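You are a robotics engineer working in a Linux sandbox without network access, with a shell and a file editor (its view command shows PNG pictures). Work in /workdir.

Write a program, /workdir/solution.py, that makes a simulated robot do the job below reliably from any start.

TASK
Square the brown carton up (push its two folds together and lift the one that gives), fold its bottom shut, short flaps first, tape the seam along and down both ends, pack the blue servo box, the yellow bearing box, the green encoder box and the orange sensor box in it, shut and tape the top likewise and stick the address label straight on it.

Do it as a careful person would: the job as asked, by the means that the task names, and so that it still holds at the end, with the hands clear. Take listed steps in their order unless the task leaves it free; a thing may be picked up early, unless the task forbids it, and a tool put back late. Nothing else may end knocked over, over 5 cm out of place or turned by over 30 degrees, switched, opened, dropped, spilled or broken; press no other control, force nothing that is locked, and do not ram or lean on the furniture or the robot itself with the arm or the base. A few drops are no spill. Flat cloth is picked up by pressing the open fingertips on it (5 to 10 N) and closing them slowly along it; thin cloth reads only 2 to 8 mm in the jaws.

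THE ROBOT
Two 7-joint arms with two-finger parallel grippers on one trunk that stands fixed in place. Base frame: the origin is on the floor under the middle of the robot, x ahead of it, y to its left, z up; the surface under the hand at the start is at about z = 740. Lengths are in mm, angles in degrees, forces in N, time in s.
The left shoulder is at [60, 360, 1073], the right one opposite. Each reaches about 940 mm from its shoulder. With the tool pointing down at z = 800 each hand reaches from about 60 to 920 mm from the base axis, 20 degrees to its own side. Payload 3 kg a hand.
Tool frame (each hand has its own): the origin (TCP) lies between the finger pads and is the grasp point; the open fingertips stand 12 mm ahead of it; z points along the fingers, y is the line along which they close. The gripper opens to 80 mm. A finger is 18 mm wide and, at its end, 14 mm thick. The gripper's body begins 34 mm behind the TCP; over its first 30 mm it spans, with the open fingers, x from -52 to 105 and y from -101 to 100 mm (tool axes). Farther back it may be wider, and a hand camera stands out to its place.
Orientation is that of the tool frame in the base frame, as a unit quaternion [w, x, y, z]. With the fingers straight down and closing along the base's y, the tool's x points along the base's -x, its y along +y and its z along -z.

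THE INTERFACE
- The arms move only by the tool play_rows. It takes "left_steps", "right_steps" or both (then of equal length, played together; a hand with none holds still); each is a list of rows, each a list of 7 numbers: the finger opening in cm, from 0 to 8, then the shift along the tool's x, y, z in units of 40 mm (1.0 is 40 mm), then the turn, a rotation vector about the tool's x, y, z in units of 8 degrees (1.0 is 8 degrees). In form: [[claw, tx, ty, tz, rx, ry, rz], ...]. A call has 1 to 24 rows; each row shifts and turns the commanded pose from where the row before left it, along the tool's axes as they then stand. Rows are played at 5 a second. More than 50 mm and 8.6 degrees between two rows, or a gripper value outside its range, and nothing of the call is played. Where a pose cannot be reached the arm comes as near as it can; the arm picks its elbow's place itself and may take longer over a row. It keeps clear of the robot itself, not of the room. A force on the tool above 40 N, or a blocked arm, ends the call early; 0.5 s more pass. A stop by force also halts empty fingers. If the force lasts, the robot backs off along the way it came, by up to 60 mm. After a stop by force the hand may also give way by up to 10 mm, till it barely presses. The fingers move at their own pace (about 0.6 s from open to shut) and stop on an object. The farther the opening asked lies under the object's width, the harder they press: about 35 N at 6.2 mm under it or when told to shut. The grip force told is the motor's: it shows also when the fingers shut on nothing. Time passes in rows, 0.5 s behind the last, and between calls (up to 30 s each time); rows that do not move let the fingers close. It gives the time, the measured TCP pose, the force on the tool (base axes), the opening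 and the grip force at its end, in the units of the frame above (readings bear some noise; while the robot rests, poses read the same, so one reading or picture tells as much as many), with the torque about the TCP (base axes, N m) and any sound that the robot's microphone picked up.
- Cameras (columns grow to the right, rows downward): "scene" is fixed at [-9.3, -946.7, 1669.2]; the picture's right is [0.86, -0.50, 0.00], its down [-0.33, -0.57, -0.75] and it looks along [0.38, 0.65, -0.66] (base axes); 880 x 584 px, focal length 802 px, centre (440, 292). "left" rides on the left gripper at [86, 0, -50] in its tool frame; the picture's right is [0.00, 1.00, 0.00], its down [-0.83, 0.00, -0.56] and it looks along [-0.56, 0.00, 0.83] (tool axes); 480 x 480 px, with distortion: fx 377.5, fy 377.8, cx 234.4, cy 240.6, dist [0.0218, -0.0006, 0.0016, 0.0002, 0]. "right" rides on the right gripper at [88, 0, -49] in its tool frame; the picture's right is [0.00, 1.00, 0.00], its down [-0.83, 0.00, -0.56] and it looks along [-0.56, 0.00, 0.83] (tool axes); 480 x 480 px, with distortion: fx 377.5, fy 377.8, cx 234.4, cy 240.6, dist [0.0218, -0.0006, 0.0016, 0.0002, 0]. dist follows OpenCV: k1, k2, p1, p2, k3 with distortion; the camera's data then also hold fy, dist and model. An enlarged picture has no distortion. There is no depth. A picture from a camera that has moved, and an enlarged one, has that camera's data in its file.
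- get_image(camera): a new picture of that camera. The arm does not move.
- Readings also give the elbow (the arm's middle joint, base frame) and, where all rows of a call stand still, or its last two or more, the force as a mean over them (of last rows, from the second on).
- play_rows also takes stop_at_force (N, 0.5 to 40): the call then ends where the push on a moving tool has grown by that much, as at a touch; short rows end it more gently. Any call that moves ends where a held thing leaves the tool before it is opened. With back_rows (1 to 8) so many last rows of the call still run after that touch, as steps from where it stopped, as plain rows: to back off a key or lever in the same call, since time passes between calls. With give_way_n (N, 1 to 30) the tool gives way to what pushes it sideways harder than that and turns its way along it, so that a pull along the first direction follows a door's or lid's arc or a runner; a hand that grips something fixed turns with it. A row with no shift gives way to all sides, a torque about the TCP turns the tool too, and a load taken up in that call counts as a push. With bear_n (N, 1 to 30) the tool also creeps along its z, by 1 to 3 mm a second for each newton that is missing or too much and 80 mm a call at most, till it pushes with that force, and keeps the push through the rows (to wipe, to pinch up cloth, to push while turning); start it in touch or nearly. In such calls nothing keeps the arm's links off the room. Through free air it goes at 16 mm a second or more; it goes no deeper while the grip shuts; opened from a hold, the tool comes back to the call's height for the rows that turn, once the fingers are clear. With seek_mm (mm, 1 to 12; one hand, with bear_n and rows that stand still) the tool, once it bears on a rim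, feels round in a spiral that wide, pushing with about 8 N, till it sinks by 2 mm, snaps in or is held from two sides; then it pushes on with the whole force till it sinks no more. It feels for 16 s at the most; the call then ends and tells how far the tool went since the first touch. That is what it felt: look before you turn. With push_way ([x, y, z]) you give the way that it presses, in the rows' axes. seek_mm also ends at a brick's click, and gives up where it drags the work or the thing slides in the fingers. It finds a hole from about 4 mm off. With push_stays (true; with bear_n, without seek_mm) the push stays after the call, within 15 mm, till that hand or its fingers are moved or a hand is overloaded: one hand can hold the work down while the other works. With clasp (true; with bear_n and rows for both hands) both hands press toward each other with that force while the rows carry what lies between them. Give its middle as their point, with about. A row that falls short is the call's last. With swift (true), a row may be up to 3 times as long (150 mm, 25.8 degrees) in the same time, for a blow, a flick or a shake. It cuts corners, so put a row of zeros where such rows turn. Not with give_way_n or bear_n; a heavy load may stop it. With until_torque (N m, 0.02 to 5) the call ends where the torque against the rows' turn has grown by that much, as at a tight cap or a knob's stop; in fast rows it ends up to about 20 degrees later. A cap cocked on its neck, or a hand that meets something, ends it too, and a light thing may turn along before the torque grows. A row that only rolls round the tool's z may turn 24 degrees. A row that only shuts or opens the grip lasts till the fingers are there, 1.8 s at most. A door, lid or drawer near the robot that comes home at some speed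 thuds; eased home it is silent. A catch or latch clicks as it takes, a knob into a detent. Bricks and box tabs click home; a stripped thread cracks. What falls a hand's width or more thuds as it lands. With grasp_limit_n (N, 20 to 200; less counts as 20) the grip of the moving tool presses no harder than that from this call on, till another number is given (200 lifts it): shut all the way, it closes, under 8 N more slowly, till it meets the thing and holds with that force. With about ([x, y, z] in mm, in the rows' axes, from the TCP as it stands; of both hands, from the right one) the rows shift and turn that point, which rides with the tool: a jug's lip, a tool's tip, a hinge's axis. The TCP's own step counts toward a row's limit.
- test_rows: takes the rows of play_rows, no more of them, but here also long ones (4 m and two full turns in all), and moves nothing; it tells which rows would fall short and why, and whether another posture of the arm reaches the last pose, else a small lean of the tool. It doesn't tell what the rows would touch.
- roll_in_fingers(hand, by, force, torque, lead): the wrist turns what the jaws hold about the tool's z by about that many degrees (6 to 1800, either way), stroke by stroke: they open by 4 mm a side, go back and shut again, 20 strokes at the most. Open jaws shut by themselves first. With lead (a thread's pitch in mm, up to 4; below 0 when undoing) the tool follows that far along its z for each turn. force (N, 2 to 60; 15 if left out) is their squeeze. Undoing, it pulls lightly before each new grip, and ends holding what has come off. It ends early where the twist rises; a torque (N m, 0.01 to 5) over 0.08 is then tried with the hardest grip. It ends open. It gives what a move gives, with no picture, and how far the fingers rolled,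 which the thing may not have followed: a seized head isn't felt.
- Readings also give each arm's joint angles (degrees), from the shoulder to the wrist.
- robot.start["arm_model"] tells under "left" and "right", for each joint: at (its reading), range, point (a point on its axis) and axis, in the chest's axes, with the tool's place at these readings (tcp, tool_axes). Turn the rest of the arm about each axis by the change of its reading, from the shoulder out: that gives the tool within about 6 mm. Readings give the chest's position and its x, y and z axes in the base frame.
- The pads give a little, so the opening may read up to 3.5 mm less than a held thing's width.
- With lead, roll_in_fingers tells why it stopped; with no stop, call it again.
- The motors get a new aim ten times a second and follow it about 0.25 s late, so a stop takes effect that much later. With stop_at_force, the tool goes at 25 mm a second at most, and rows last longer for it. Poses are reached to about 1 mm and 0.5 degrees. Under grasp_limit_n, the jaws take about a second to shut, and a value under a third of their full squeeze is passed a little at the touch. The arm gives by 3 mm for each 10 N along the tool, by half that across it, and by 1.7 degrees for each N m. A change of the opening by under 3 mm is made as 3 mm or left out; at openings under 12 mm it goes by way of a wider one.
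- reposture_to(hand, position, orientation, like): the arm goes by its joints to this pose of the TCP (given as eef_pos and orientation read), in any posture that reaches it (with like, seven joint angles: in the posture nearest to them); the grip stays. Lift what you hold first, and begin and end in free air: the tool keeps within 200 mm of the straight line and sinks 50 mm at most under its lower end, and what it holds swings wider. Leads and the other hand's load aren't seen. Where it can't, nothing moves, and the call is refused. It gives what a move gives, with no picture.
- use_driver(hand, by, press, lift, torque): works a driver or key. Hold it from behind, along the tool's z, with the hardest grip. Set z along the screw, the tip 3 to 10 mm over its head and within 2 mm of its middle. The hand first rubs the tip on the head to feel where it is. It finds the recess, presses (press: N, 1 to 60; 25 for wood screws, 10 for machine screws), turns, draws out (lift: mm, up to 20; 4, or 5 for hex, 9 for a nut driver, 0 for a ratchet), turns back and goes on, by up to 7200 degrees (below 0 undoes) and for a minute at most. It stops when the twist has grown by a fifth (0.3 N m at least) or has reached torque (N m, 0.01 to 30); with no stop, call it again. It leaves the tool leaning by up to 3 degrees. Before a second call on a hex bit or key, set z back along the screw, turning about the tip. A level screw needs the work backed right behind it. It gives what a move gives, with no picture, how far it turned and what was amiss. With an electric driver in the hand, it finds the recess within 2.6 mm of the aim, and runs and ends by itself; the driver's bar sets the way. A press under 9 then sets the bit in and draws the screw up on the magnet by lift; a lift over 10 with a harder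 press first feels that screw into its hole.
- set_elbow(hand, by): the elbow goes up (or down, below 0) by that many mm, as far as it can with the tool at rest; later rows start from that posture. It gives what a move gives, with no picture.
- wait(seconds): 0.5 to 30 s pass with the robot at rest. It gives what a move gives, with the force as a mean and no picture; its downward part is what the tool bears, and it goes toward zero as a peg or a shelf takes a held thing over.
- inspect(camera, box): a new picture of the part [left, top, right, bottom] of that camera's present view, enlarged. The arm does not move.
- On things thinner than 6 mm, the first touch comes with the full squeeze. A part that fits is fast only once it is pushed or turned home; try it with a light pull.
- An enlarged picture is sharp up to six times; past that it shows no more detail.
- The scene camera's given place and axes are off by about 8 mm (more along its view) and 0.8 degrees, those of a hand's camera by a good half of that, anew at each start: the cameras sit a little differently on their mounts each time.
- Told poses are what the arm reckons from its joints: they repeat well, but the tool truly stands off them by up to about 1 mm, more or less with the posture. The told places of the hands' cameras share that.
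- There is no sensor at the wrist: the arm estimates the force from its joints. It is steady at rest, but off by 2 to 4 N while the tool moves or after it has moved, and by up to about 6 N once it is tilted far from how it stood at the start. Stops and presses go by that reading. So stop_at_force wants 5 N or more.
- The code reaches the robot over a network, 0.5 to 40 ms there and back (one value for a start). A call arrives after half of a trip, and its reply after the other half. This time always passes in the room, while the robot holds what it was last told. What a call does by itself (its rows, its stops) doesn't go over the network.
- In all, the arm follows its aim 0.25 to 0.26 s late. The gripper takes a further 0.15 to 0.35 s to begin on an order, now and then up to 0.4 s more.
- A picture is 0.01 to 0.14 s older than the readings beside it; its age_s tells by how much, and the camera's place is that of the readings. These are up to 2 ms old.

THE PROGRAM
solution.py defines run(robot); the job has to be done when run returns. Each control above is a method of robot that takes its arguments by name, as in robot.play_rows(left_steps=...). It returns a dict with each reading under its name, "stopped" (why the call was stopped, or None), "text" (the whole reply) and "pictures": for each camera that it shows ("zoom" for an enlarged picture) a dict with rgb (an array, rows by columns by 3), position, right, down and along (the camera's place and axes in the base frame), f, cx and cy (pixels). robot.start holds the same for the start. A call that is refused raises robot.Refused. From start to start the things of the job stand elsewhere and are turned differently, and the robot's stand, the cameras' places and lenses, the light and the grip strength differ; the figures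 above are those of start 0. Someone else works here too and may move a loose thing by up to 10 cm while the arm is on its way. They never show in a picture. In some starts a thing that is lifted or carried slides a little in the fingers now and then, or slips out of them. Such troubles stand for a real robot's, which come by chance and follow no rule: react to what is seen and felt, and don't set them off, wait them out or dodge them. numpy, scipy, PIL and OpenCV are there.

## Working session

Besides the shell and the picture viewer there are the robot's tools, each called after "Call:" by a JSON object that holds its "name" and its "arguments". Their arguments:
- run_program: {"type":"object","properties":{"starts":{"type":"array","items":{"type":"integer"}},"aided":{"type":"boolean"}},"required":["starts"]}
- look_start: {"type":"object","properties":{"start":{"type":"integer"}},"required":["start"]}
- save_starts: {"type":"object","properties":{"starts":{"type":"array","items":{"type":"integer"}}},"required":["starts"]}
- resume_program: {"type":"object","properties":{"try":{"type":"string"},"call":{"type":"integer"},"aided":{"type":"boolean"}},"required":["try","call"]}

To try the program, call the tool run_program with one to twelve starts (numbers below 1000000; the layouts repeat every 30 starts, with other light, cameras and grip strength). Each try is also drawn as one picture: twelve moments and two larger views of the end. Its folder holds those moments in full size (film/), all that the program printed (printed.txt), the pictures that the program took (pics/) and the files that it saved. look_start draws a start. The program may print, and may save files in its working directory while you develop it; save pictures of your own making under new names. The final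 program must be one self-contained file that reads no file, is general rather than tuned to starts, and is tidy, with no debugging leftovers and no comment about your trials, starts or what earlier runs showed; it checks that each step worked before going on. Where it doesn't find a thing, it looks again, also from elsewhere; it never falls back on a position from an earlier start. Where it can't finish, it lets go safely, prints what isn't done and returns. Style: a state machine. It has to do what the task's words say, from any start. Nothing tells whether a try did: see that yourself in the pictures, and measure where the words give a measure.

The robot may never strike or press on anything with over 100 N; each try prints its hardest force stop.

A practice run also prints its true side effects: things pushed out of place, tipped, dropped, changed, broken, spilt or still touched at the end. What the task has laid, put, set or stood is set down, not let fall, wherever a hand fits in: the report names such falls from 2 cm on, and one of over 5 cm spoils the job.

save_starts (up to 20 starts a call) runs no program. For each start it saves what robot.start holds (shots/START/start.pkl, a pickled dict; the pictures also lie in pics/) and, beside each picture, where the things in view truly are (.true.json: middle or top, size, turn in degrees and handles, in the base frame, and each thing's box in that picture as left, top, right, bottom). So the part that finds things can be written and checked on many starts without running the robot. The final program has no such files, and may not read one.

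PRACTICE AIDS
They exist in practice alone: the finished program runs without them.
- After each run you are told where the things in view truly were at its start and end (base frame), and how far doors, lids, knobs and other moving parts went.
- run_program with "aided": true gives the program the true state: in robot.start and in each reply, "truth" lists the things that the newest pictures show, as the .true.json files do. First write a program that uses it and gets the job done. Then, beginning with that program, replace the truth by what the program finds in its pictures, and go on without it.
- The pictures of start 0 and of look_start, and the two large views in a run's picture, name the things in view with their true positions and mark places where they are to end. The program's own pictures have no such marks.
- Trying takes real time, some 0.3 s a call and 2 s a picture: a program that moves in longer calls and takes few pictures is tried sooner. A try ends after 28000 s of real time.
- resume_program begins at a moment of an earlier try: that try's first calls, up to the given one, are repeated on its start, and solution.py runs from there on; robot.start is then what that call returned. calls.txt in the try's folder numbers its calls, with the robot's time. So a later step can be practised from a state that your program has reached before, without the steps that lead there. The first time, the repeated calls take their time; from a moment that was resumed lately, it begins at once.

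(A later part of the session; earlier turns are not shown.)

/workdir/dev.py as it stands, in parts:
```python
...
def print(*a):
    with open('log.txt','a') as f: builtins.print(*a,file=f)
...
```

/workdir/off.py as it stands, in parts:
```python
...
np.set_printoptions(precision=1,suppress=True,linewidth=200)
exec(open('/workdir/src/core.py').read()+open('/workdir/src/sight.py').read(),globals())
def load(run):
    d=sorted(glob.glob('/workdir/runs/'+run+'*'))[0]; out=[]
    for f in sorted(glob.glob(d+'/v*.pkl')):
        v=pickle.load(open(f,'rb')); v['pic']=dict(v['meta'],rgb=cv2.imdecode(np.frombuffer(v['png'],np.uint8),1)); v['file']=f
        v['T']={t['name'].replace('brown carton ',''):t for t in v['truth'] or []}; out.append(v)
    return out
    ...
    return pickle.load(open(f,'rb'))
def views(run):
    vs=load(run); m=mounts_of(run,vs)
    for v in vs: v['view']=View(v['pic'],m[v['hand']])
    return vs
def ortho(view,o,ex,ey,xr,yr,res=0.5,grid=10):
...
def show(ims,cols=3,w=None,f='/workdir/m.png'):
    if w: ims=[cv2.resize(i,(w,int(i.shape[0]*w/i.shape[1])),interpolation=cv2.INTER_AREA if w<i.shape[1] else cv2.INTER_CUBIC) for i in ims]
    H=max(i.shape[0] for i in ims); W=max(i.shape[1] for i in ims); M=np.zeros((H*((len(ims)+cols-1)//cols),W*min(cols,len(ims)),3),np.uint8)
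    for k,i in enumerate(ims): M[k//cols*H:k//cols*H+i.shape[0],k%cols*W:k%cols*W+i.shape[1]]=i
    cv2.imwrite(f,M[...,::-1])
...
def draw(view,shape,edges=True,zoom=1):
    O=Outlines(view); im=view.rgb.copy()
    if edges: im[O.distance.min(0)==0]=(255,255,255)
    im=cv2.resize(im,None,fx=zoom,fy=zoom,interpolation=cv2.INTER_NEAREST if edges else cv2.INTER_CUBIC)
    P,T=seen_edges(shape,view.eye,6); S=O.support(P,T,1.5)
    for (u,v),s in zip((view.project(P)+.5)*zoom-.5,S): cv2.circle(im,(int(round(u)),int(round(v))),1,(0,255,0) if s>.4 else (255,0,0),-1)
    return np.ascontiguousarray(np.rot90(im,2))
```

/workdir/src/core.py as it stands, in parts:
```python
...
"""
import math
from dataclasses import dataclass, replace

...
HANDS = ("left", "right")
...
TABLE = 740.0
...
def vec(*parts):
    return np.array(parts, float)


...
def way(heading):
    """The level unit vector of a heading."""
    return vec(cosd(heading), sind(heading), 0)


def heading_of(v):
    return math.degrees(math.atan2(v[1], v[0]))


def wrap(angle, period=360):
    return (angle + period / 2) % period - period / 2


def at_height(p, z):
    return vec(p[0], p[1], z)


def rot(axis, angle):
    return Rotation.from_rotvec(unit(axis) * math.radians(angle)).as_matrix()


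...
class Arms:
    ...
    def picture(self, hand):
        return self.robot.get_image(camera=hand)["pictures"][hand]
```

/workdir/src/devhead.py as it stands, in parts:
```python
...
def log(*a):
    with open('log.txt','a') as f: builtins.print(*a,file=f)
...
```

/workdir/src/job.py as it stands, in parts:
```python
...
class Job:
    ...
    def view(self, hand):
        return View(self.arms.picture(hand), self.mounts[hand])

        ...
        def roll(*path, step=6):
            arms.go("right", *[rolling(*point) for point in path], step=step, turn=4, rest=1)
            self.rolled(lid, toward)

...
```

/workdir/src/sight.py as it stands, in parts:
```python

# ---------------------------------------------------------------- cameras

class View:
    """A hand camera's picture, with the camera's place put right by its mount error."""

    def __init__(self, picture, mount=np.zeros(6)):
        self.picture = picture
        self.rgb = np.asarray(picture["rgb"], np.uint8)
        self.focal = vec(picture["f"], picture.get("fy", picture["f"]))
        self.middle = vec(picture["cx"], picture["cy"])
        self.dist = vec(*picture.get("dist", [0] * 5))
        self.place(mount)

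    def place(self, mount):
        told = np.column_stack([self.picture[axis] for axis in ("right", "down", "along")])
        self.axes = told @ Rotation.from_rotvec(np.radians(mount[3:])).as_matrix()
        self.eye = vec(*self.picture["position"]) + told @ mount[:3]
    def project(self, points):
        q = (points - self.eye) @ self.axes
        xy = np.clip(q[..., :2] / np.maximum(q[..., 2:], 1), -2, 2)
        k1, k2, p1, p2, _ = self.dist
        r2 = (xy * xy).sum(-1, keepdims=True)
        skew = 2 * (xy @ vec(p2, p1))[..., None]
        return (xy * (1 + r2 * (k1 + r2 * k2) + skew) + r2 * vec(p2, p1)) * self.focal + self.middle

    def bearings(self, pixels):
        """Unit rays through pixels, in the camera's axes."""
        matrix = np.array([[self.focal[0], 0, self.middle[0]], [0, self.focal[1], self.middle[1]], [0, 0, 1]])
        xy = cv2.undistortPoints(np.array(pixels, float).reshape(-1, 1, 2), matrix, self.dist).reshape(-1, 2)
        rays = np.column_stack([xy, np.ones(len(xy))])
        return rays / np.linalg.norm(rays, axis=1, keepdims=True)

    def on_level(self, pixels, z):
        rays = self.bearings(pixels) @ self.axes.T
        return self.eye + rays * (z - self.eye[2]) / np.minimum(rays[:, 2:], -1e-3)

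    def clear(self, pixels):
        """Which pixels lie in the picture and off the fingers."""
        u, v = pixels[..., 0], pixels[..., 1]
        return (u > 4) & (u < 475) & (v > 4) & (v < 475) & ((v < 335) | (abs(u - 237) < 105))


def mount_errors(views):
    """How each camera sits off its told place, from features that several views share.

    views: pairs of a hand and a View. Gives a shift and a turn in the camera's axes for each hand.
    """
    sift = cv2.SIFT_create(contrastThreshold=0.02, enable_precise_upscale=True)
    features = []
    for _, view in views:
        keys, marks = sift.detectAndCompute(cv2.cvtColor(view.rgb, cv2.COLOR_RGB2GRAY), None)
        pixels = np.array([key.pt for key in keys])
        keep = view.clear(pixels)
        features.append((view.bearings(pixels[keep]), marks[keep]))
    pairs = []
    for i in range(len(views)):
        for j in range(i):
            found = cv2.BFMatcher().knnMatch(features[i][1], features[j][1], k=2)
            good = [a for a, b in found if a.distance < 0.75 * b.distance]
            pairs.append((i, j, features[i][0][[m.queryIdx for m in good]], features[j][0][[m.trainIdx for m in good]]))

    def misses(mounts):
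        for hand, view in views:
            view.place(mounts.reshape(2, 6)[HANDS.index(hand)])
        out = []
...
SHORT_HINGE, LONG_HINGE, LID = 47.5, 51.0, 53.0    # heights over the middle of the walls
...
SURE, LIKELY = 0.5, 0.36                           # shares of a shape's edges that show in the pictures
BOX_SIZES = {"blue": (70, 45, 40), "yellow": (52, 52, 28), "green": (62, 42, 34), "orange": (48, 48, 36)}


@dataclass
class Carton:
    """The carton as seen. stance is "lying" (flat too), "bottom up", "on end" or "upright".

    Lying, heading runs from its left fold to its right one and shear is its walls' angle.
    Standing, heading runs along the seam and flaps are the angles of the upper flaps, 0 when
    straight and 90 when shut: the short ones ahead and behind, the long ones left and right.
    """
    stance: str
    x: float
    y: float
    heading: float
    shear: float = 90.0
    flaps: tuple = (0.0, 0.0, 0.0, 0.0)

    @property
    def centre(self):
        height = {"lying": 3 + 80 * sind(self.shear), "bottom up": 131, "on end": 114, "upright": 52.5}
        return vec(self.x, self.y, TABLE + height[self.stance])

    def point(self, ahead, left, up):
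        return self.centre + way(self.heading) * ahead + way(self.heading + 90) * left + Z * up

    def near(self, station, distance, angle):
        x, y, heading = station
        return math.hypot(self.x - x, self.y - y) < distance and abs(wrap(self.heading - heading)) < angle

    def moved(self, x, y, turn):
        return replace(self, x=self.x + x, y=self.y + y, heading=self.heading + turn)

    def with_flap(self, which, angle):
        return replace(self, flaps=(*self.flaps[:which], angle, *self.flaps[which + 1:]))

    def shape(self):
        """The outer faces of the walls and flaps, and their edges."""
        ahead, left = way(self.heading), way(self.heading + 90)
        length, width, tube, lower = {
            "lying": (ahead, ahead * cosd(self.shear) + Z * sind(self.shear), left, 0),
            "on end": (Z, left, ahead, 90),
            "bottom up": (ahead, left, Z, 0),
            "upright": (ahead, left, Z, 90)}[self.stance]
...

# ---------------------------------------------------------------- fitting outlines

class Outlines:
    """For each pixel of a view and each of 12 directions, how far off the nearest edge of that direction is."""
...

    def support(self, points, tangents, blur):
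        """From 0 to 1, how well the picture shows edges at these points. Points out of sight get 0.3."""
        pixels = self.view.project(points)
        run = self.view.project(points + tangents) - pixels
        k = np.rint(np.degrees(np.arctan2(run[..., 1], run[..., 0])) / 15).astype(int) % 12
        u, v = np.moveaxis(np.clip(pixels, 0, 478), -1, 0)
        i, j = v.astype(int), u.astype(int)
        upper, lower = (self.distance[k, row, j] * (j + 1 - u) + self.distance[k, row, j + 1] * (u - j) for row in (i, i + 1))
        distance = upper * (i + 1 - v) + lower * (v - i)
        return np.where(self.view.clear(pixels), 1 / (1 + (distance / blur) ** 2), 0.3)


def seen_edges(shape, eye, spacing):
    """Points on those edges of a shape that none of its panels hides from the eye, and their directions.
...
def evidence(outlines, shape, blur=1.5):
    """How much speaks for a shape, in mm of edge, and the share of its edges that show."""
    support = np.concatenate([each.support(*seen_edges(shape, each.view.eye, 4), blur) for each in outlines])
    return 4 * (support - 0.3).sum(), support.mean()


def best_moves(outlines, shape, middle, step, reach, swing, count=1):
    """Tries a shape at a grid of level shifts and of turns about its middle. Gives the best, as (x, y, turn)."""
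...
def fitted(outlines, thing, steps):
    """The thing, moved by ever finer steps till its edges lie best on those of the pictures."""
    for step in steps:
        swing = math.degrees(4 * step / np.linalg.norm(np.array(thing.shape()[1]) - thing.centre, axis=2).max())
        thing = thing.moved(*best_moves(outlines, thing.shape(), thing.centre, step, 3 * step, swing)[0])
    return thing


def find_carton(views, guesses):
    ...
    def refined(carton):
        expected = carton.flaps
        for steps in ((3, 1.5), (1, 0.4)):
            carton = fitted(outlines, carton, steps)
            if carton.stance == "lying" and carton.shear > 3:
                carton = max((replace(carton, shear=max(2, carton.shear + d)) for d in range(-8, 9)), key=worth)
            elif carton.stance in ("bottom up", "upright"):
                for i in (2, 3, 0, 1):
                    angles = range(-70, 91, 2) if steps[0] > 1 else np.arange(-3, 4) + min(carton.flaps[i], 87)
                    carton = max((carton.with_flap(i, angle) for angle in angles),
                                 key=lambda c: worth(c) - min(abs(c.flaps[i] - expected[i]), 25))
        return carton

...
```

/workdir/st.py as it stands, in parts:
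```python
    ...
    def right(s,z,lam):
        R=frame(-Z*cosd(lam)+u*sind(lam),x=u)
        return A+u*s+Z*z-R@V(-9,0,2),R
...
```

View /workdir/m.png

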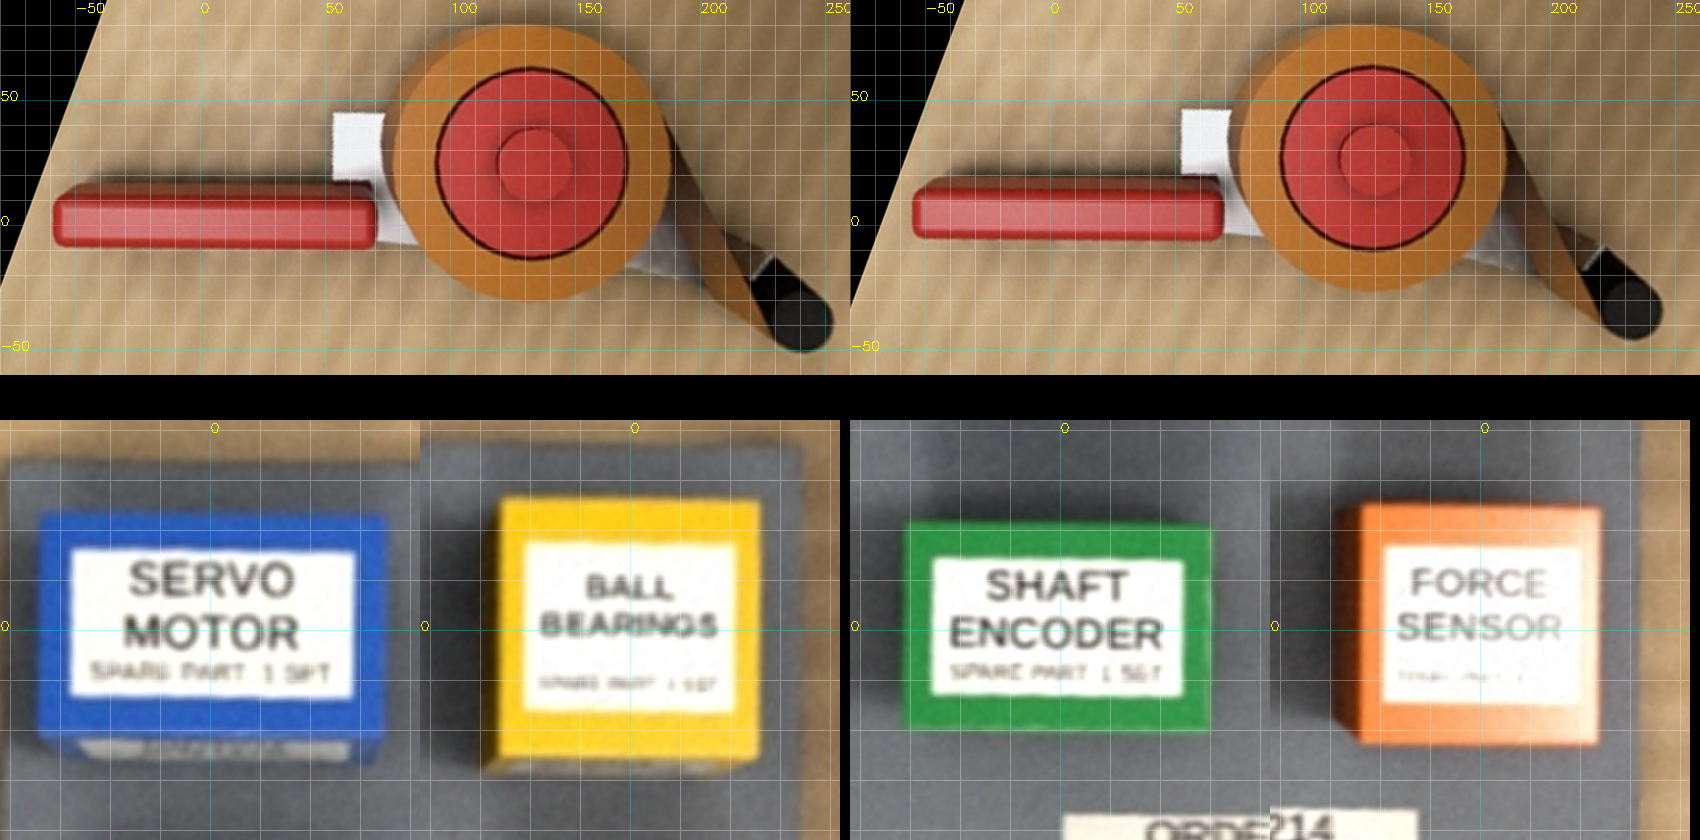

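```bash
cd /workdir && cp src/sight.py old/sight_2300.py && cp src/job.py old/job_2300.py && python3 - <<'EOF'
s=open('src/sight.py').read()
s=s.replace('''    """A hand camera's picture, with the camera's place put right by its mount error."""

    def __init__(self, picture, mount=np.zeros(6)):
        self.picture = picture
        self.rgb = np.asarray(picture["rgb"], np.uint8)
''','''    """A hand camera's picture, with the camera's place and colours put right."""

    def __init__(self, picture, mount=np.zeros(6), gains=np.ones(3)):
        self.picture, self.gains = picture, gains
        self.rgb = np.asarray(picture["rgb"], np.uint8)
''')
s=s.replace('''    def clear(self, pixels):
        """Which pixels lie in the picture and off the fingers."""
        u, v = pixels[..., 0], pixels[..., 1]
        return (u > 4) & (u < 475) & (v > 4) & (v < 475) & ((v < 335) | (abs(u - 237) < 105))

''','''    def clear(self, pixels):
        """Which pixels lie in the picture and off the open fingers."""
        u, v = pixels[..., 0], pixels[..., 1]
        return (u > 4) & (u < 475) & (v > 4) & (v < 475) & ((v < 335) | (abs(u - 237) < 105))

    def mask(self, colour):
        smooth = cv2.GaussianBlur((self.rgb * self.gains).astype(np.float32), (0, 0), 1)
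        hue, saturation, value = cv2.split(cv2.cvtColor(smooth, cv2.COLOR_RGB2HSV))
        if colour == "white":
            return (saturation < 0.22) & (value > 1.1 * np.median(value))
        middle, spread, least = COLOURS[colour]
        return (abs(wrap(hue - middle)) < spread) & (saturation > least) & (value > 40)

    def patches(self, colour):
        """The middle pixels of the largest patches of a colour."""
        mask = cv2.morphologyEx(self.mask(colour).astype(np.uint8), cv2.MORPH_CLOSE, np.ones((7, 7)))
        contours = sorted(cv2.findContours(mask, cv2.RETR_EXTERNAL, cv2.CHAIN_APPROX_SIMPLE)[0], key=cv2.contourArea)
        return [cv2.minAreaRect(c)[0] for c in contours[::-1][:6] if cv2.contourArea(c) > 120]


def colour_gains(views):
    """The gains that give the wood of the table its own colour in these views."""
    pixels = np.concatenate([view.rgb[::4, ::4].reshape(-1, 3) for view in views]) + 1.0
    tints = pixels / pixels[:, 1:2]
    wood = (tints[:, 0] > 1.02) & (abs(tints[:, 2] - 0.66) < 0.26) & (pixels[:, 1] > 50)
    return vec(1.24, 1, 0.66) / np.median(tints[wood], axis=0)

''')
s=s.replace('''# ---------------------------------------------------------------- cameras
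''','''# ---------------------------------------------------------------- cameras

COLOURS = {"red": (1, 10, 0.5), "orange": (20, 5, 0.68), "yellow": (42, 7, 0.68),    # hue, its spread, least saturation
           "green": (125, 25, 0.35), "blue": (219, 14, 0.5)}

''')
a=s.index('@dataclass\nclass Box:'); b=s.index('# ---------------------------------------------------------------- fitting outlines')
s=s[:a]+'''@dataclass
class Solid:
    """A rigid thing: a block of this size, with further edges (marks) given in its own axes."""
    centre: np.ndarray
    axes: np.ndarray
    size: np.ndarray
    marks: list

    @property
    def heading(self):
        return heading_of(self.axes[:, 0])

    @property
    def top(self):
        return self.centre[2] + abs(self.axes[2]) @ self.size / 2

    def moved(self, x, y, turn):
        return replace(self, centre=self.centre + vec(x, y, 0), axes=rot(Z, turn) @ self.axes)

    def shape(self):
        sides = (self.axes * self.size).T
        corner = self.centre - sides.sum(0) / 2
        panels, edges = [], [self.centre + mark @ self.axes.T for mark in self.marks]
        for a, b, c in (np.roll(sides, i, axis=0) for i in range(3)):
            panels += [(corner, a, b), (corner + c, a, b)]
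            edges += [(p, p + c) for p in (corner, corner + a, corner + b, corner + a + b)]
        return panels, edges

    def distance(self, points):
        """How far points are from the block; below 0 inside it."""
        beyond = abs((points - self.centre) @ self.axes) - self.size / 2
        return np.linalg.norm(np.maximum(beyond, 0), axis=-1) + np.minimum(beyond.max(-1), 0)


def loop(points):
    points = np.array(points, float)
    return list(np.stack([points, np.roll(points, 1, axis=0)], axis=1))


def circle(x, y, z, radius):
    return loop([vec(x, y, z) + way(angle) * radius for angle in range(0, 360, 20)])


def box_model(name):
    size = vec(*BOX_SIZES[name])
    label = loop([size * vec(0.405 * x, 0.325 * y, 0.5) for x, y in ((1, 1), (1, -1), (-1, -1), (-1, 1))])
    return Solid(np.zeros(3), np.eye(3), size, label)


def gun_model():
    """The handle, with the rings of the roll and the roller. x runs toward the roller, z is up as it lies."""
    rings = circle(*GUN_HUB, 37) + circle(*GUN_HUB, 54.5) + circle(*ROLLER[:2], 25, 12.5)
    return Solid(np.zeros(3), np.eye(3), vec(128, 21, 28), rings)


'''+s[b:]
s=s.replace('''BOX_SIZES = {"blue": (70, 45, 40), "yellow": (52, 52, 28), "green": (62, 42, 34), "orange": (48, 48, 36)}
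''','''BOX_SIZES = {"green": (62, 42, 34), "blue": (70, 45, 40), "orange": (48, 48, 36), "yellow": (52, 52, 28)}
GUN_HUB, ROLLER, GUN_NOSE = vec(124.5, 25.5, 24.5), vec(229.5, -34.5, 0), vec(240.5, -34.5, -26)
FEEDER_TOP = TABLE + 75.5
''')
s=s.replace('''    def support(self, points, tangents, blur):
        """From 0 to 1, how well the picture shows edges at these points. Points out of sight get 0.3."""
        pixels''','''    def gaps(self, points, tangents):
        """How many pixels off the picture shows edges like those at these points, and which points are in sight."""
        pixels''')
s=s.replace('''        distance = upper * (i + 1 - v) + lower * (v - i)
        return np.where(self.view.clear(pixels), 1 / (1 + (distance / blur) ** 2), 0.3)
''','''        return upper * (i + 1 - v) + lower * (v - i), self.view.clear(pixels)

    def support(self, points, tangents, blur):
        """From 0 to 1, how well the picture shows edges at these points. Points out of sight get 0.3."""
        gaps, in_sight = self.gaps(points, tangents)
        return np.where(in_sight, 1 / (1 + (gaps / blur) ** 2), 0.3)
''')
s=s.replace('''                    angles = range(-70, 91, 2) if steps[0] > 1 else np.arange(-3, 4) + min(carton.flaps[i], 87)
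                    carton = max((carton.with_flap(i, angle) for angle in angles),''','''                    angles = range(-70, 91, 2) if steps[0] > 1 else np.arange(-3, 4) + min(carton.flaps[i], 87)
                    carton = max((carton.with_flap(i, angle) for angle in angles if i < 2 or not 62 < angle < 90),''')
s+='''

def snugged(outlines, solid):
    """The solid, shifted and turned in all directions till its edges lie best on those of the pictures."""
    def changed(by):
        return replace(solid, centre=solid.centre + by[:3], axes=Rotation.from_rotvec(by[3:] / 40).as_matrix() @ solid.axes)

    def misses(by):
        now = changed(by - 50)
        gaps = [each.gaps(now.centre + points @ now.axes.T, tangents @ now.axes.T)[0]
                for each, (points, tangents) in zip(outlines, edges)]
        return np.concatenate(gaps + [0.1 * (by - 50)])

    for scale in (3, 1.5, 0.8):
        edges = []
        for each in outlines:
            points, tangents = seen_edges(solid.shape(), each.view.eye, 4)
            keep = each.view.clear(each.view.project(points))
            edges.append(((points[keep] - solid.centre) @ solid.axes, tangents[keep] @ solid.axes))
        fit = least_squares(misses, np.full(6, 50.0), loss="cauchy", f_scale=scale, diff_step=0.006, max_nfev=25)
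        solid = changed(fit.x - 50)
    return solid


def best_solid(outlines, seeds, swing, free=False):
    """Searches round each seed. Gives the best fit if enough of it shows; free lets it rise and tip too."""
    found = [fitted(outlines, seed.moved(*move), (1.2, 0.4)) for seed in seeds
             for move in best_moves(outlines, seed.shape(), seed.centre, 3, 15, swing, count=2)]
    found = [snugged(outlines, solid) for solid in found] if free else found
    best = max(found, key=lambda solid: evidence(outlines, solid.shape())[0], default=None)
    return best if best and evidence(outlines, best.shape())[1] > SURE else None


def find_gun(view):
    """The gun as it lies on the table, from its red handle and hub."""
    seeds, level = [], TABLE + 29
    patches = view.patches("red")[:3]
    for hub, handle in itertools.permutations(patches, 2):
        hub, handle = view.on_level([hub], level + GUN_HUB[2])[0], view.on_level([handle], level + 14)[0]
        if abs(np.linalg.norm(hub - handle) - np.linalg.norm(GUN_HUB)) < 35:
            axes = rot(Z, heading_of(hub - handle) - heading_of(GUN_HUB))
            seeds.append(replace(gun_model(), centre=hub - axes @ GUN_HUB, axes=axes))
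    return best_solid([Outlines(view)], seeds, 8)


def find_label(view, level):
    """The address label, lying flat at this height."""
    seeds = [Solid(view.on_level([middle], level)[0], np.eye(3), vec(75, 50, 0.1), []) for middle in view.patches("white")]
    return best_solid([Outlines(view)], seeds, 90)


def find_box(outlines, name):
    """A box that two of the views show, on whichever face it lies."""
    rays = [(each.view.eye, each.view.axes @ bearing) for each in outlines
            for middle in each.view.patches(name)[:2] for bearing in each.view.bearings([middle])]
    tops = []
    for (a, u), (b, v) in itertools.combinations(rays, 2):
        (s, t), *_ = np.linalg.lstsq(np.column_stack([u, -v]), b - a, rcond=None)
        top = (a + u * s + b + v * t) / 2
        if np.linalg.norm(a + u * s - top) < 8 and abs(top[2] - TABLE - 60) < 55:
            tops.append(top)
    if not tops:
        return None
    top = min(tops, key=lambda p: sum(min(np.linalg.norm(p - q), 30) for q in tops))
    seeds = []
    for axes in (np.eye(3), rot(X, 90), rot(Y, 90)):
        box = replace(box_model(name), axes=axes)
        seeds += [replace(box, centre=at_height(top, max(top[2] + more - box.top, TABLE + box.top))) for more in (0, 8)]
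    return best_solid(outlines, seeds, 90, free=True)
'''
open('src/sight.py','w').write(s)
c=open('src/core.py').read().replace('import math\n','import itertools\nimport math\n'); open('src/core.py','w').write(c)
o=open('off.py').read()
o=o.replace("""    for v in vs: v['view']=View(v['pic'],m[v['hand']])
""","""    G=gains_of(run,vs)
    for v in vs: v['view']=View(v['pic'],m[v['hand']],G[v['hand']])
""").replace("def views(run):","""def gains_of(run,vs):
    d=sorted(glob.glob('/workdir/runs/'+run+'*'))[0]; f='/workdir/cal/g%s.pkl'%d.split('_')[-1]
    if not os.path.exists(f): pickle.dump({h:colour_gains([View(v['pic']) for v in vs if v['tag']=='calib' and v['hand']==h]) for h in HANDS},open(f,'wb'))
    return pickle.load(open(f,'rb'))
def views(run):""")
open('off.py','w').write(o)
EOF
cat > es.py <<'EOF'
from off import *
from multiprocessing import Pool
def one(run):
    vs=views(run); out=[run]
    g=[v for v in vs if v['tag'].startswith('tape') and 'red tape gun' in v['T']]
    if g:
        v=g[0]; t=v['T']['red tape gun']; h=t['yaw']; o=vec(*t['centre'])-88*way(h)-17*way(h+90); t0=time.time(); s=find_gun(v['view'])
        out.append(' gun %s'%(s and '%s h %.1f sh %.2f %.1fs'%((s.centre-o)@rot(Z,h),s.heading-h,evidence([Outlines(v['view'])],s.shape())[1],time.time()-t0)))
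    for i in (0,4,6):
        v=vs[i]; t=v['T']['address label']; t0=time.time(); s=find_label(v['view'],FEEDER_TOP)
        out.append(' label %s'%(s and '%s h %.1f sh %.2f %.1fs'%(s.centre-t['centre'],wrap(s.heading-t['yaw']-90,180),evidence([Outlines(v['view'])],s.shape())[1],time.time()-t0)))
    for idx in ((4,5),(0,1),(4,5,6)):
        O=[Outlines(vs[i]['view']) for i in idx]
        for n in BOX_SIZES:
            t=[t for k,t in vs[4]['T'].items() if k.startswith(n)][0]; t0=time.time(); s=find_box(O,n)
            out.append('  %s %-7s%s'%(idx,n,s and '%s h %.1f tilt %.1f sh %.2f %.1fs'%(s.centre-t['centre'],wrap(s.heading-t['yaw'],90),np.degrees(np.arccos(s.axes[2,2])),evidence(O,s.shape())[1],time.time()-t0)))
    return '\n'.join(out)
if __name__=='__main__':
    with Pool(2) as p:
        for l in p.imap(one,sys.argv[1:]): print(l,flush=True)
EOF
OMP_NUM_THREADS=1 python3 es.py 052_start1 057_start4 057_start6 057_start8
```

```text
052_start1
 gun [0.2 4.  0. ] h -1.3 sh 0.74 0.4s
 label [-1.   0.4  0.5] h -0.7 sh 0.89 0.6s
 label [-0.3  0.   0.5] h -0.7 sh 0.90 0.7s
 label [-1.3 -0.4  0.5] h -0.7 sh 0.89 0.6s
  (4, 5) green  [-0.5  0.7 -3.2] h -0.1 tilt 0.9 sh 0.82 1.7s
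  (4, 5) blue   [ 0.4  0.  -3. ] h -0.3 tilt 0.6 sh 0.90 1.7s
  (4, 5) orange [-1.2  0.4 -3.3] h -0.0 tilt 1.2 sh 0.87 1.5s
  (4, 5) yellow [-0.3 -0.  -2.5] h 0.0 tilt 0.6 sh 0.86 1.8s
  (0, 1) green  [-0.3  0.8 -3.6] h 0.1 tilt 0.6 sh 0.80 1.4s
  (0, 1) blue   [ 0.4  0.  -2.8] h -0.5 tilt 0.6 sh 0.91 1.8s
  (0, 1) orange [-0.8  0.5 -2.9] h -0.2 tilt 1.9 sh 0.86 1.5s
  (0, 1) yellow None
  (4, 5, 6) green  [ 0.2 -0.1 -1.2] h -0.3 tilt 0.2 sh 0.84 2.3s
  (4, 5, 6) blue   [ 0.4 -0.1 -1.6] h 0.3 tilt 0.7 sh 0.86 2.3s
  (4, 5, 6) orange [-0.6  0.5 -1.3] h 0.1 tilt 1.5 sh 0.77 1.9s
  (4, 5, 6) yellow [-0.1  0.2 -1.8] h 0.1 tilt 0.9 sh 0.82 2.3s
057_start4
 gun [-0.  -0.9  0. ] h 0.6 sh 0.75 0.4s
 label [-0.  -0.7  0.5] h 0.0 sh 0.86 0.7s
 label [-0.5 -0.6  0.5] h 0.7 sh 0.72 0.7s
 label [-2.  -0.2  0.5] h 0.0 sh 0.70 0.7s
  (4, 5) green  [-2.6 -0.3 -1.9] h 0.4 tilt 6.8 sh 0.73 1.6s
  (4, 5) blue   [-0.2 -0.1 -0.5] h 0.4 tilt 3.3 sh 0.79 1.4s
  (4, 5) orange [-0.5 -1.4  0.3] h 0.1 tilt 1.6 sh 0.77 1.7s
  (4, 5) yellow [-0.1 -0.7 -0.9] h 0.7 tilt 0.2 sh 0.77 1.7s
  (0, 1) green  [-1.1 -1.  -2. ] h 0.5 tilt 0.6 sh 0.84 1.5s
  (0, 1) blue   [-0.1 -0.8 -1.1] h 0.3 tilt 1.6 sh 0.83 1.6s
  (0, 1) orange [-0.8 -2.1 -1.9] h 0.7 tilt 2.8 sh 0.84 1.6s
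  (0, 1) yellow None
  (4, 5, 6) green  [-1.2 -0.9 -0.7] h 0.8 tilt 1.3 sh 0.72 2.2s
  (4, 5, 6) blue   [-0.2 -0.3 -1. ] h 0.7 tilt 1.9 sh 0.76 2.2s
  (4, 5, 6) orange [-0.7 -1.5 -0.3] h 0.1 tilt 1.3 sh 0.72 2.0s
  (4, 5, 6) yellow [ 0.3 -0.9 -3.7] h 0.7 tilt 0.0 sh 0.69 1.8s
057_start6
 gun [0.1 1.  0. ] h -0.3 sh 0.81 0.4s
 label [ 0.7 -0.   0.5] h 0.0 sh 0.86 0.6s
 label [ 0.8 -1.4  0.5] h 0.0 sh 0.89 0.6s
 label [ 0.4 -2.3  0.5] h 0.0 sh 0.87 0.6s
  (4, 5) green  [ 0.3  0.6 -3.5] h -0.8 tilt 0.8 sh 0.85 1.4s
  (4, 5) blue   [ 1.5 -0.9 -2.9] h -0.5 tilt 0.9 sh 0.83 1.8s
  (4, 5) orange [ 0.2 -1.  -3. ] h -1.2 tilt 0.7 sh 0.84 1.5s
  (4, 5) yellow [ 0.4 -1.  -2.8] h -1.2 tilt 3.0 sh 0.77 1.5s
  (0, 1) green  [ 0.3  0.6 -1. ] h -0.5 tilt 1.0 sh 0.84 1.4s
  (0, 1) blue   [ 0.8 -0.6 -0.7] h -1.2 tilt 2.3 sh 0.79 1.7s
  (0, 1) orange [-0.  -1.1 -2. ] h -0.5 tilt 2.3 sh 0.82 1.6s
  (0, 1) yellow None
  (4, 5, 6) green  [ 1.3 -0.2 -1. ] h -1.1 tilt 0.5 sh 0.80 2.2s
  (4, 5, 6) blue   [ 1.8 -1.5 -1.1] h -0.7 tilt 0.5 sh 0.81 2.4s
  (4, 5, 6) orange [ 0.8 -1.  -1.3] h -1.3 tilt 0.8 sh 0.73 2.2s
  (4, 5, 6) yellow [ 0.8 -1.3 -1.3] h -0.9 tilt 0.7 sh 0.78 1.9s
057_start8
 gun [0.8 0.6 0. ] h -0.4 sh 0.79 0.4s
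 label [ 0.6 -0.4  0.5] h -1.0 sh 0.82 0.6s
 label [ 0.8 -0.8  0.5] h -1.0 sh 0.86 0.6s
 label [-0.  -0.2  0.5] h 0.4 sh 0.79 0.7s
  (4, 5) green  [ 1.1  1.5 -3.2] h -0.5 tilt 2.4 sh 0.75 1.7s
  (4, 5) blue   [ 1.6  0.8 -3.2] h 0.6 tilt 2.0 sh 0.83 1.7s
  (4, 5) orange [ 1.8 -0.1 -1.6] h 0.4 tilt 1.0 sh 0.80 1.4s
  (4, 5) yellow [ 1.7  0.2 -1.1] h 0.3 tilt 0.4 sh 0.81 1.4s
  (0, 1) green  [2.7 0.2 1.1] h 0.5 tilt 0.2 sh 0.73 1.4s
  (0, 1) blue   [ 1.4 -1.2  1.6] h 0.4 tilt 2.3 sh 0.73 1.5s
  (0, 1) orange [ 1.6 -0.7 -0.4] h -0.1 tilt 3.3 sh 0.77 1.7s
  (0, 1) yellow None
  (4, 5, 6) green  [ 2.   0.7 -0.8] h 0.4 tilt 1.0 sh 0.69 2.4s
  (4, 5, 6) blue   [ 1.8  0.2 -0.9] h 0.6 tilt 1.5 sh 0.80 2.2s
  (4, 5, 6) orange [ 2.1 -0.2 -0.4] h 0.4 tilt 1.1 sh 0.71 1.9s
  (4, 5, 6) yellow [ 1.8  0.2 -0.8] h 0.2 tilt 0.7 sh 0.80 2.2s
```

```bash
cd /workdir && python3 - <<'EOF'
from off import *
ims=[]
for run in ('052_start1','057_start4','057_start9'):
    vs=views(run); v=[v for v in vs if v['tag'].startswith('tape') and 'red tape gun' in v['T']][0]; print(v['T']['red tape gun'])
    s=find_gun(v['view']); print(s.centre,s.heading,s.centre-5.5*way(s.heading))
    ims.append(draw(v['view'],s.shape(),zoom=2)[200:,250:850])
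show(ims,3)
EOF
```

```text
{'name': 'red tape gun', 'centre': [425.0, -512.0, 769.0], 'size': [307.0, 125.0, 58.0], 'yaw': 3.0, 'tilt': 0, 'foot_top_z': [740.0, 798.0], 'handles': [[333.0, -534.0, 769.0]]}
[ 338.  -529.6  769. ] 1.7324217012968943 [ 332.5 -529.7  769. ]
{'name': 'red tape gun', 'centre': [444.0, -552.0, 769.0], 'size': [307.0, 125.0, 58.0], 'yaw': -6.0, 'tilt': 0, 'foot_top_z': [740.0, 798.0], 'handles': [[349.0, -559.0, 769.0]]}
[ 354.6 -560.6  769. ] -5.4418317469534525 [ 349.1 -560.1  769. ]
{'name': 'red tape gun', 'centre': [445.0, -531.0, 769.0], 'size': [307.0, 125.0, 58.0], 'yaw': 12.0, 'tilt': 0, 'foot_top_z': [740.0, 798.0], 'handles': [[357.0, -567.0, 769.0]]}
[ 363.  -566.5  769. ] 12.022058265152854 [ 357.6 -567.7  769. ]
```

View /workdir/m.png

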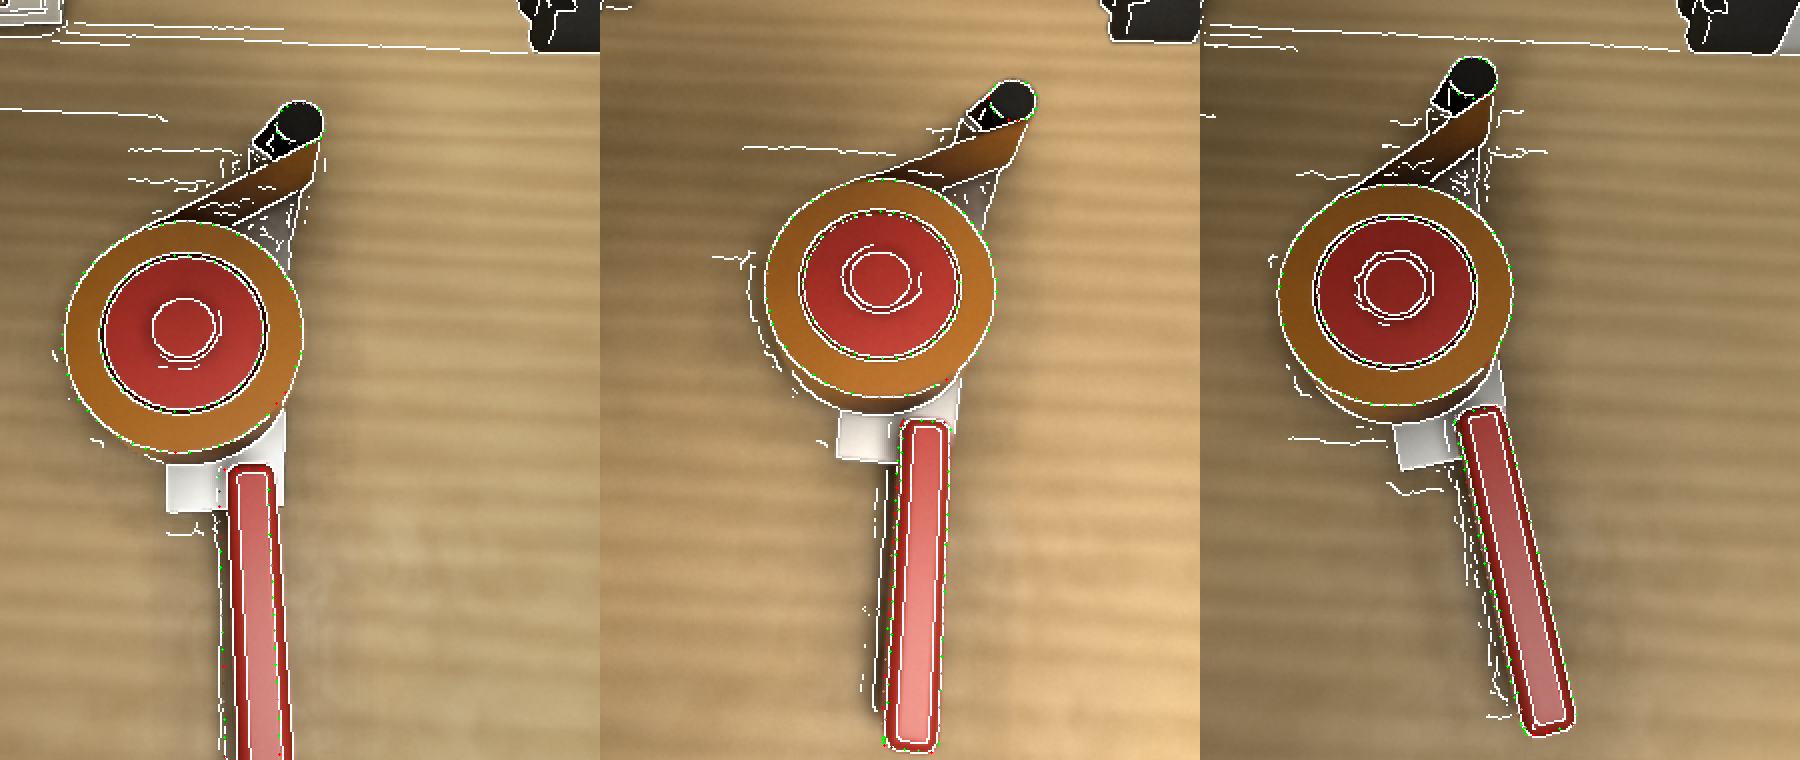

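```bash
cd /workdir && python3 - <<'EOF'
s=open('src/sight.py').read()
s=s.replace('''def box_model(name):
    size = vec(*BOX_SIZES[name])
    label = loop([size * vec(0.405 * x, 0.325 * y, 0.5) for x, y in ((1, 1), (1, -1), (-1, -1), (-1, 1))])
    return Solid(np.zeros(3), np.eye(3), size, label)
''','''def rectangle(x, y, z):
    return loop([(x, y, z), (x, -y, z), (-x, -y, z), (-x, y, z)])


def box_model(name):
    size = vec(*BOX_SIZES[name])
    return Solid(np.zeros(3), np.eye(3), size, rectangle(*size * vec(0.405, 0.325, 0.5)))
''').replace("vec(128, 21, 28), rings)","vec(128, 21, 26), rings + rectangle(60, 6.5, 14))")
open('src/sight.py','w').write(s)
EOF
python3 - <<'EOF'
from off import *
for run in ('052_start1','057_start4','057_start5','057_start6','057_start7','057_start8','057_start9'):
    vs=views(run); v=[v for v in vs if v['tag'].startswith('tape') and 'red tape gun' in v['T']][0]; t=v['T']['red tape gun']
    s=find_gun(v['view']); print(s.centre-5.5*way(s.heading)-t['handles'][0],s.heading-t['yaw'])
ims=[]
for run,i,c in (('057_start4',26,29),('057_start5',28,31),('057_start7',26,29),('057_start8',26,29),('057_start9',26,29),('057_start6',28,31),('057_start6',63,66)):
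    vs=views(run); k=Carton(**pickle.load(open(glob.glob('runs/'+run+'/c%03d.pkl'%c)[0],'rb'))['truth'])
    col=[]
    for j,e in ((0,1),(1,-1)):
        v=vs[i-1+j]['view']
        col.append(ortho(v,k.point(e*115.5,0,LID),way(k.heading+90)*e,Z,(-60,60),(-110,10),res=.55))
    ims.append(np.vstack(col))
show(ims,7)
EOF
```

```text
[ 0.5 -0.2  0. ] -0.10109574013898204
[ 0.1 -1.5  0. ] 0.6825273338410094
[0.1 0.5 0. ] 0.39495498666769535
[-1.6  0.8  0. ] -0.29112579127644267
[ 1.1 -1.   0. ] 0.03408105830392216
[1.4 0.7 0. ] -0.410649685348627
[ 0.6 -1.1  0. ] 0.14641734594731481
```

View /workdir/m.png

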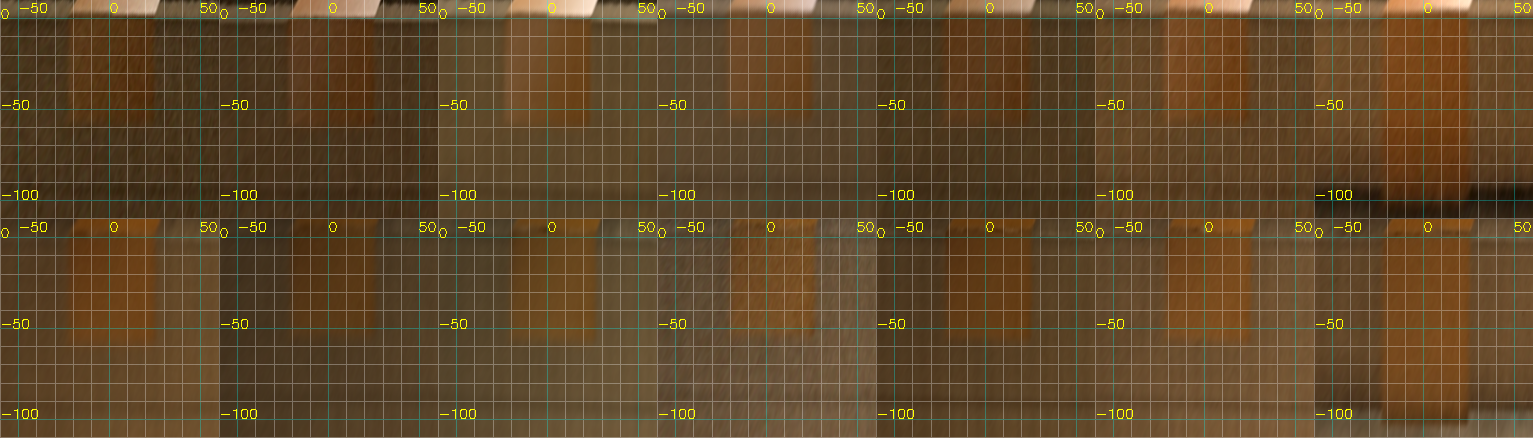

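```bash
cd /workdir && python3 - <<'EOF'
from off import *
def redness(v,P):
    uv=v.project(P).astype(np.float32); L=np.log(cv2.GaussianBlur(v.rgb.astype(np.float32),(0,0),1.2)+8)
    c=cv2.remap(L,uv[...,0],uv[...,1],cv2.INTER_LINEAR); return c[...,0]-c[...,2],c[...,0]-c[...,1]
for run,i,c in (('057_start4',26,29),('057_start5',28,31),('057_start7',26,29),('057_start8',26,29),('057_start6',63,66)):
    vs=views(run); k=Carton(**pickle.load(open(glob.glob('runs/'+run+'/c%03d.pkl'%c)[0],'rb'))['truth'])
    for j,e in ((0,1),(1,-1)):
        v=vs[i-1+j]['view']
        st=[(e*a,LID+1) for a in (-100,-60,-20,20,60,100)]+[(e*115.5,LID-d) for d in (12,22,32,42,52,62,72)]
        P=np.array([[k.point(a,l,u) for l in (-44,-40,-36,-12,-8,-4,0,4,8,12,36,40,44)] for a,u in st])
        for r in redness(v,P): print(run,e,np.round(100*(r[:,3:10].mean(1)-np.r_['1',r[:,:3],r[:,10:]].mean(1))).astype(int))
EOF
grep -n -A75 "tape top" runs/057_start6/log.txt | grep -E "roller|heard|==|\?\?" | cut -c1-150 | head -50
```

```text
057_start4 1 [ 73  58  41  19  -6 -12  42  44  44  47  43  10  -1]
057_start4 1 [24 20 18 12  5  2 14 15 16 16 16  3  0]
057_start4 -1 [86 82 80 81 77 88 55 51 50 49 42 10  1]
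057_start4 -1 [24 23 23 25 26 25 18 17 16 16 14  4  1]
057_start5 1 [82 60 43 21 -1 -9 25 25 30 36 35  9 -2]
057_start5 1 [26 20 18 13  6  2 13 13 14 14 15  5 -1]
057_start5 -1 [87 83 84 86 82 93 50 49 48 46 28  4  1]
057_start5 -1 [25 23 24 25 25 26 16 16 15 15 10  1  0]
057_start7 1 [ 71  56  40  20  -3 -12  25  27  31  37  38  11   0]
057_start7 1 [23 20 17 12  4  0 13 13 14 15 15  4  0]
057_start7 -1 [85 80 80 83 79 89 51 48 47 46 37  6  2]
057_start7 -1 [25 23 23 24 24 24 17 16 15 15 12  2  0]
057_start8 1 [71 56 41 23  0 -6 33 34 35 37 27  2 -1]
057_start8 1 [23 20 18 13  6  2 14 14 15 15 11  1  0]
057_start8 -1 [83 75 76 78 75 84 49 48 47 46 28  2  1]
057_start8 -1 [25 23 22 23 23 24 16 16 17 15 10  0  0]
057_start6 1 [78 63 49 27  5 -9 55 53 52 53 55 62 59]
057_start6 1 [25 21 18 15  8  1 18 19 18 17 18 20 19]
057_start6 -1 [83 79 80 79 79 88 54 51 49 47 45 46 43]
057_start6 -1 [24 23 23 23 23 24 17 16 15 15 15 15 14]
341:== #34 tape top t=567 heard: 
357-   roller -133.1 -50.4 F s -0.9 z -0.6 T -0.31 op 21.8 FL [ 0.4  2.2 13.1] bbf=90 btf=90.3 bw=90.3 ftf=90.3 lbf=89.7 ltf=90.1 lw=89.7 rtf=90.1
358-  ?? heard rip
360-   roller -122.3 -49.3 F s -6.1 z -1.8 T 0.26 op 22.1 FL [ 0.   2.2 13.7] bbf=90 btf=90.3 bw=90.3 ftf=90.3 lbf=89.7 ltf=90.1 lw=89.7 rtf=90.1
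361-  ?? heard rip
363-   roller -121.3 -4.0 F s -3.4 z -0.4 T 0.29 op 22.1 FL [ 0.2  2.1 13.5] bbf=90 btf=90.3 bw=90.3 fbf=90 ftf=90.3 lbf=89.7 ltf=90.1 lw=89.7
365-   roller -96.0 10.0 F s -2.1 z -1.9 T -0.50 op 21.8 FL [ 0.2  2.1 13.5] bbf=90 btf=90.3 bw=90.3 fbf=90 ftf=90.3 lbf=89.7 ltf=90.1 lw=89.7
366-  ?? heard rip
370-  ?? heard rip
372-   roller -26.0 10.4 F s -2.1 z 4.3 T -0.07 op 21.8 FL [-1.3  5.3 16.4] btf=89.5 fbf=90 ftf=89.7 ltf=89.7 lw=89.7 rbf=89.7 rtf=89.9 rw=89.7
374-  ?? heard rip, rip, rip
376-   roller 108.5 10.2 F s -1.4 z 4.0 T -0.01 op 22.1 FL [-1.1  5.1 16.3] btf=89.6 fbf=90 ftf=89.8 ltf=89.7 lw=89.7 rbf=89.7 rtf=89.9 rw=89.7
378-   roller 124.8 -5.6 F s 3.1 z -0.2 T -0.96 op 21.8 FL [-1.   4.7 15.9] btf=89.6 fbf=90 ftf=89.8 ltf=89.7 lw=89.7 rbf=89.7 rtf=89.9 rw=89.7
379-  ?? heard rip
381-   roller 119.5 -22.0 F s 4.0 z -0.9 T -1.07 op 22.7 FL [-0.9  4.8 16.1] btf=89.6 fbf=90 ftf=89.8 ltf=89.7 lw=89.7 rbf=89.7 rtf=89.9 rw=89.7
382-  ?? heard rip, snap, rip
384-   roller 119.1 -66.8 F s 2.4 z -1.4 T -0.96 op 22.7 FL [-1.5  5.2 16.5] btf=89.6 fbf=90 ftf=89.8 ltf=89.7 lw=89.7 rbf=89.7 rtf=89.9 rw=89.7
386-   roller 132.2 -60.1 F s -0.9 z -2.6 T -0.51 op 22.7 FL [-1.2  5.3 16.4] btf=89.5 fbf=90 ftf=89.8 ltf=89.7 lw=89.7 rbf=89.7 rtf=89.9 rw=89.7
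390-   roller 159.2 79.8 F s 0.1 z -3.2 T -0.34 op 22.1 FL [ 1.8  2.  -0.6] btf=89.5 fbf=90 ftf=89.8 ltf=89.7 lw=89.7 rbf=89.7 rtf=89.9 rw=89.7
398:== #35 tape top t=657 heard: ripripripriprip, rip, ripriprip, snap, ripsnap
402-== #36 label top t=662 heard: 
417-  ?? stopped in row 5 (right hand) the force on the tool passed its limit at 40 N (the readings are from after the stop); the commanded pose is no
```

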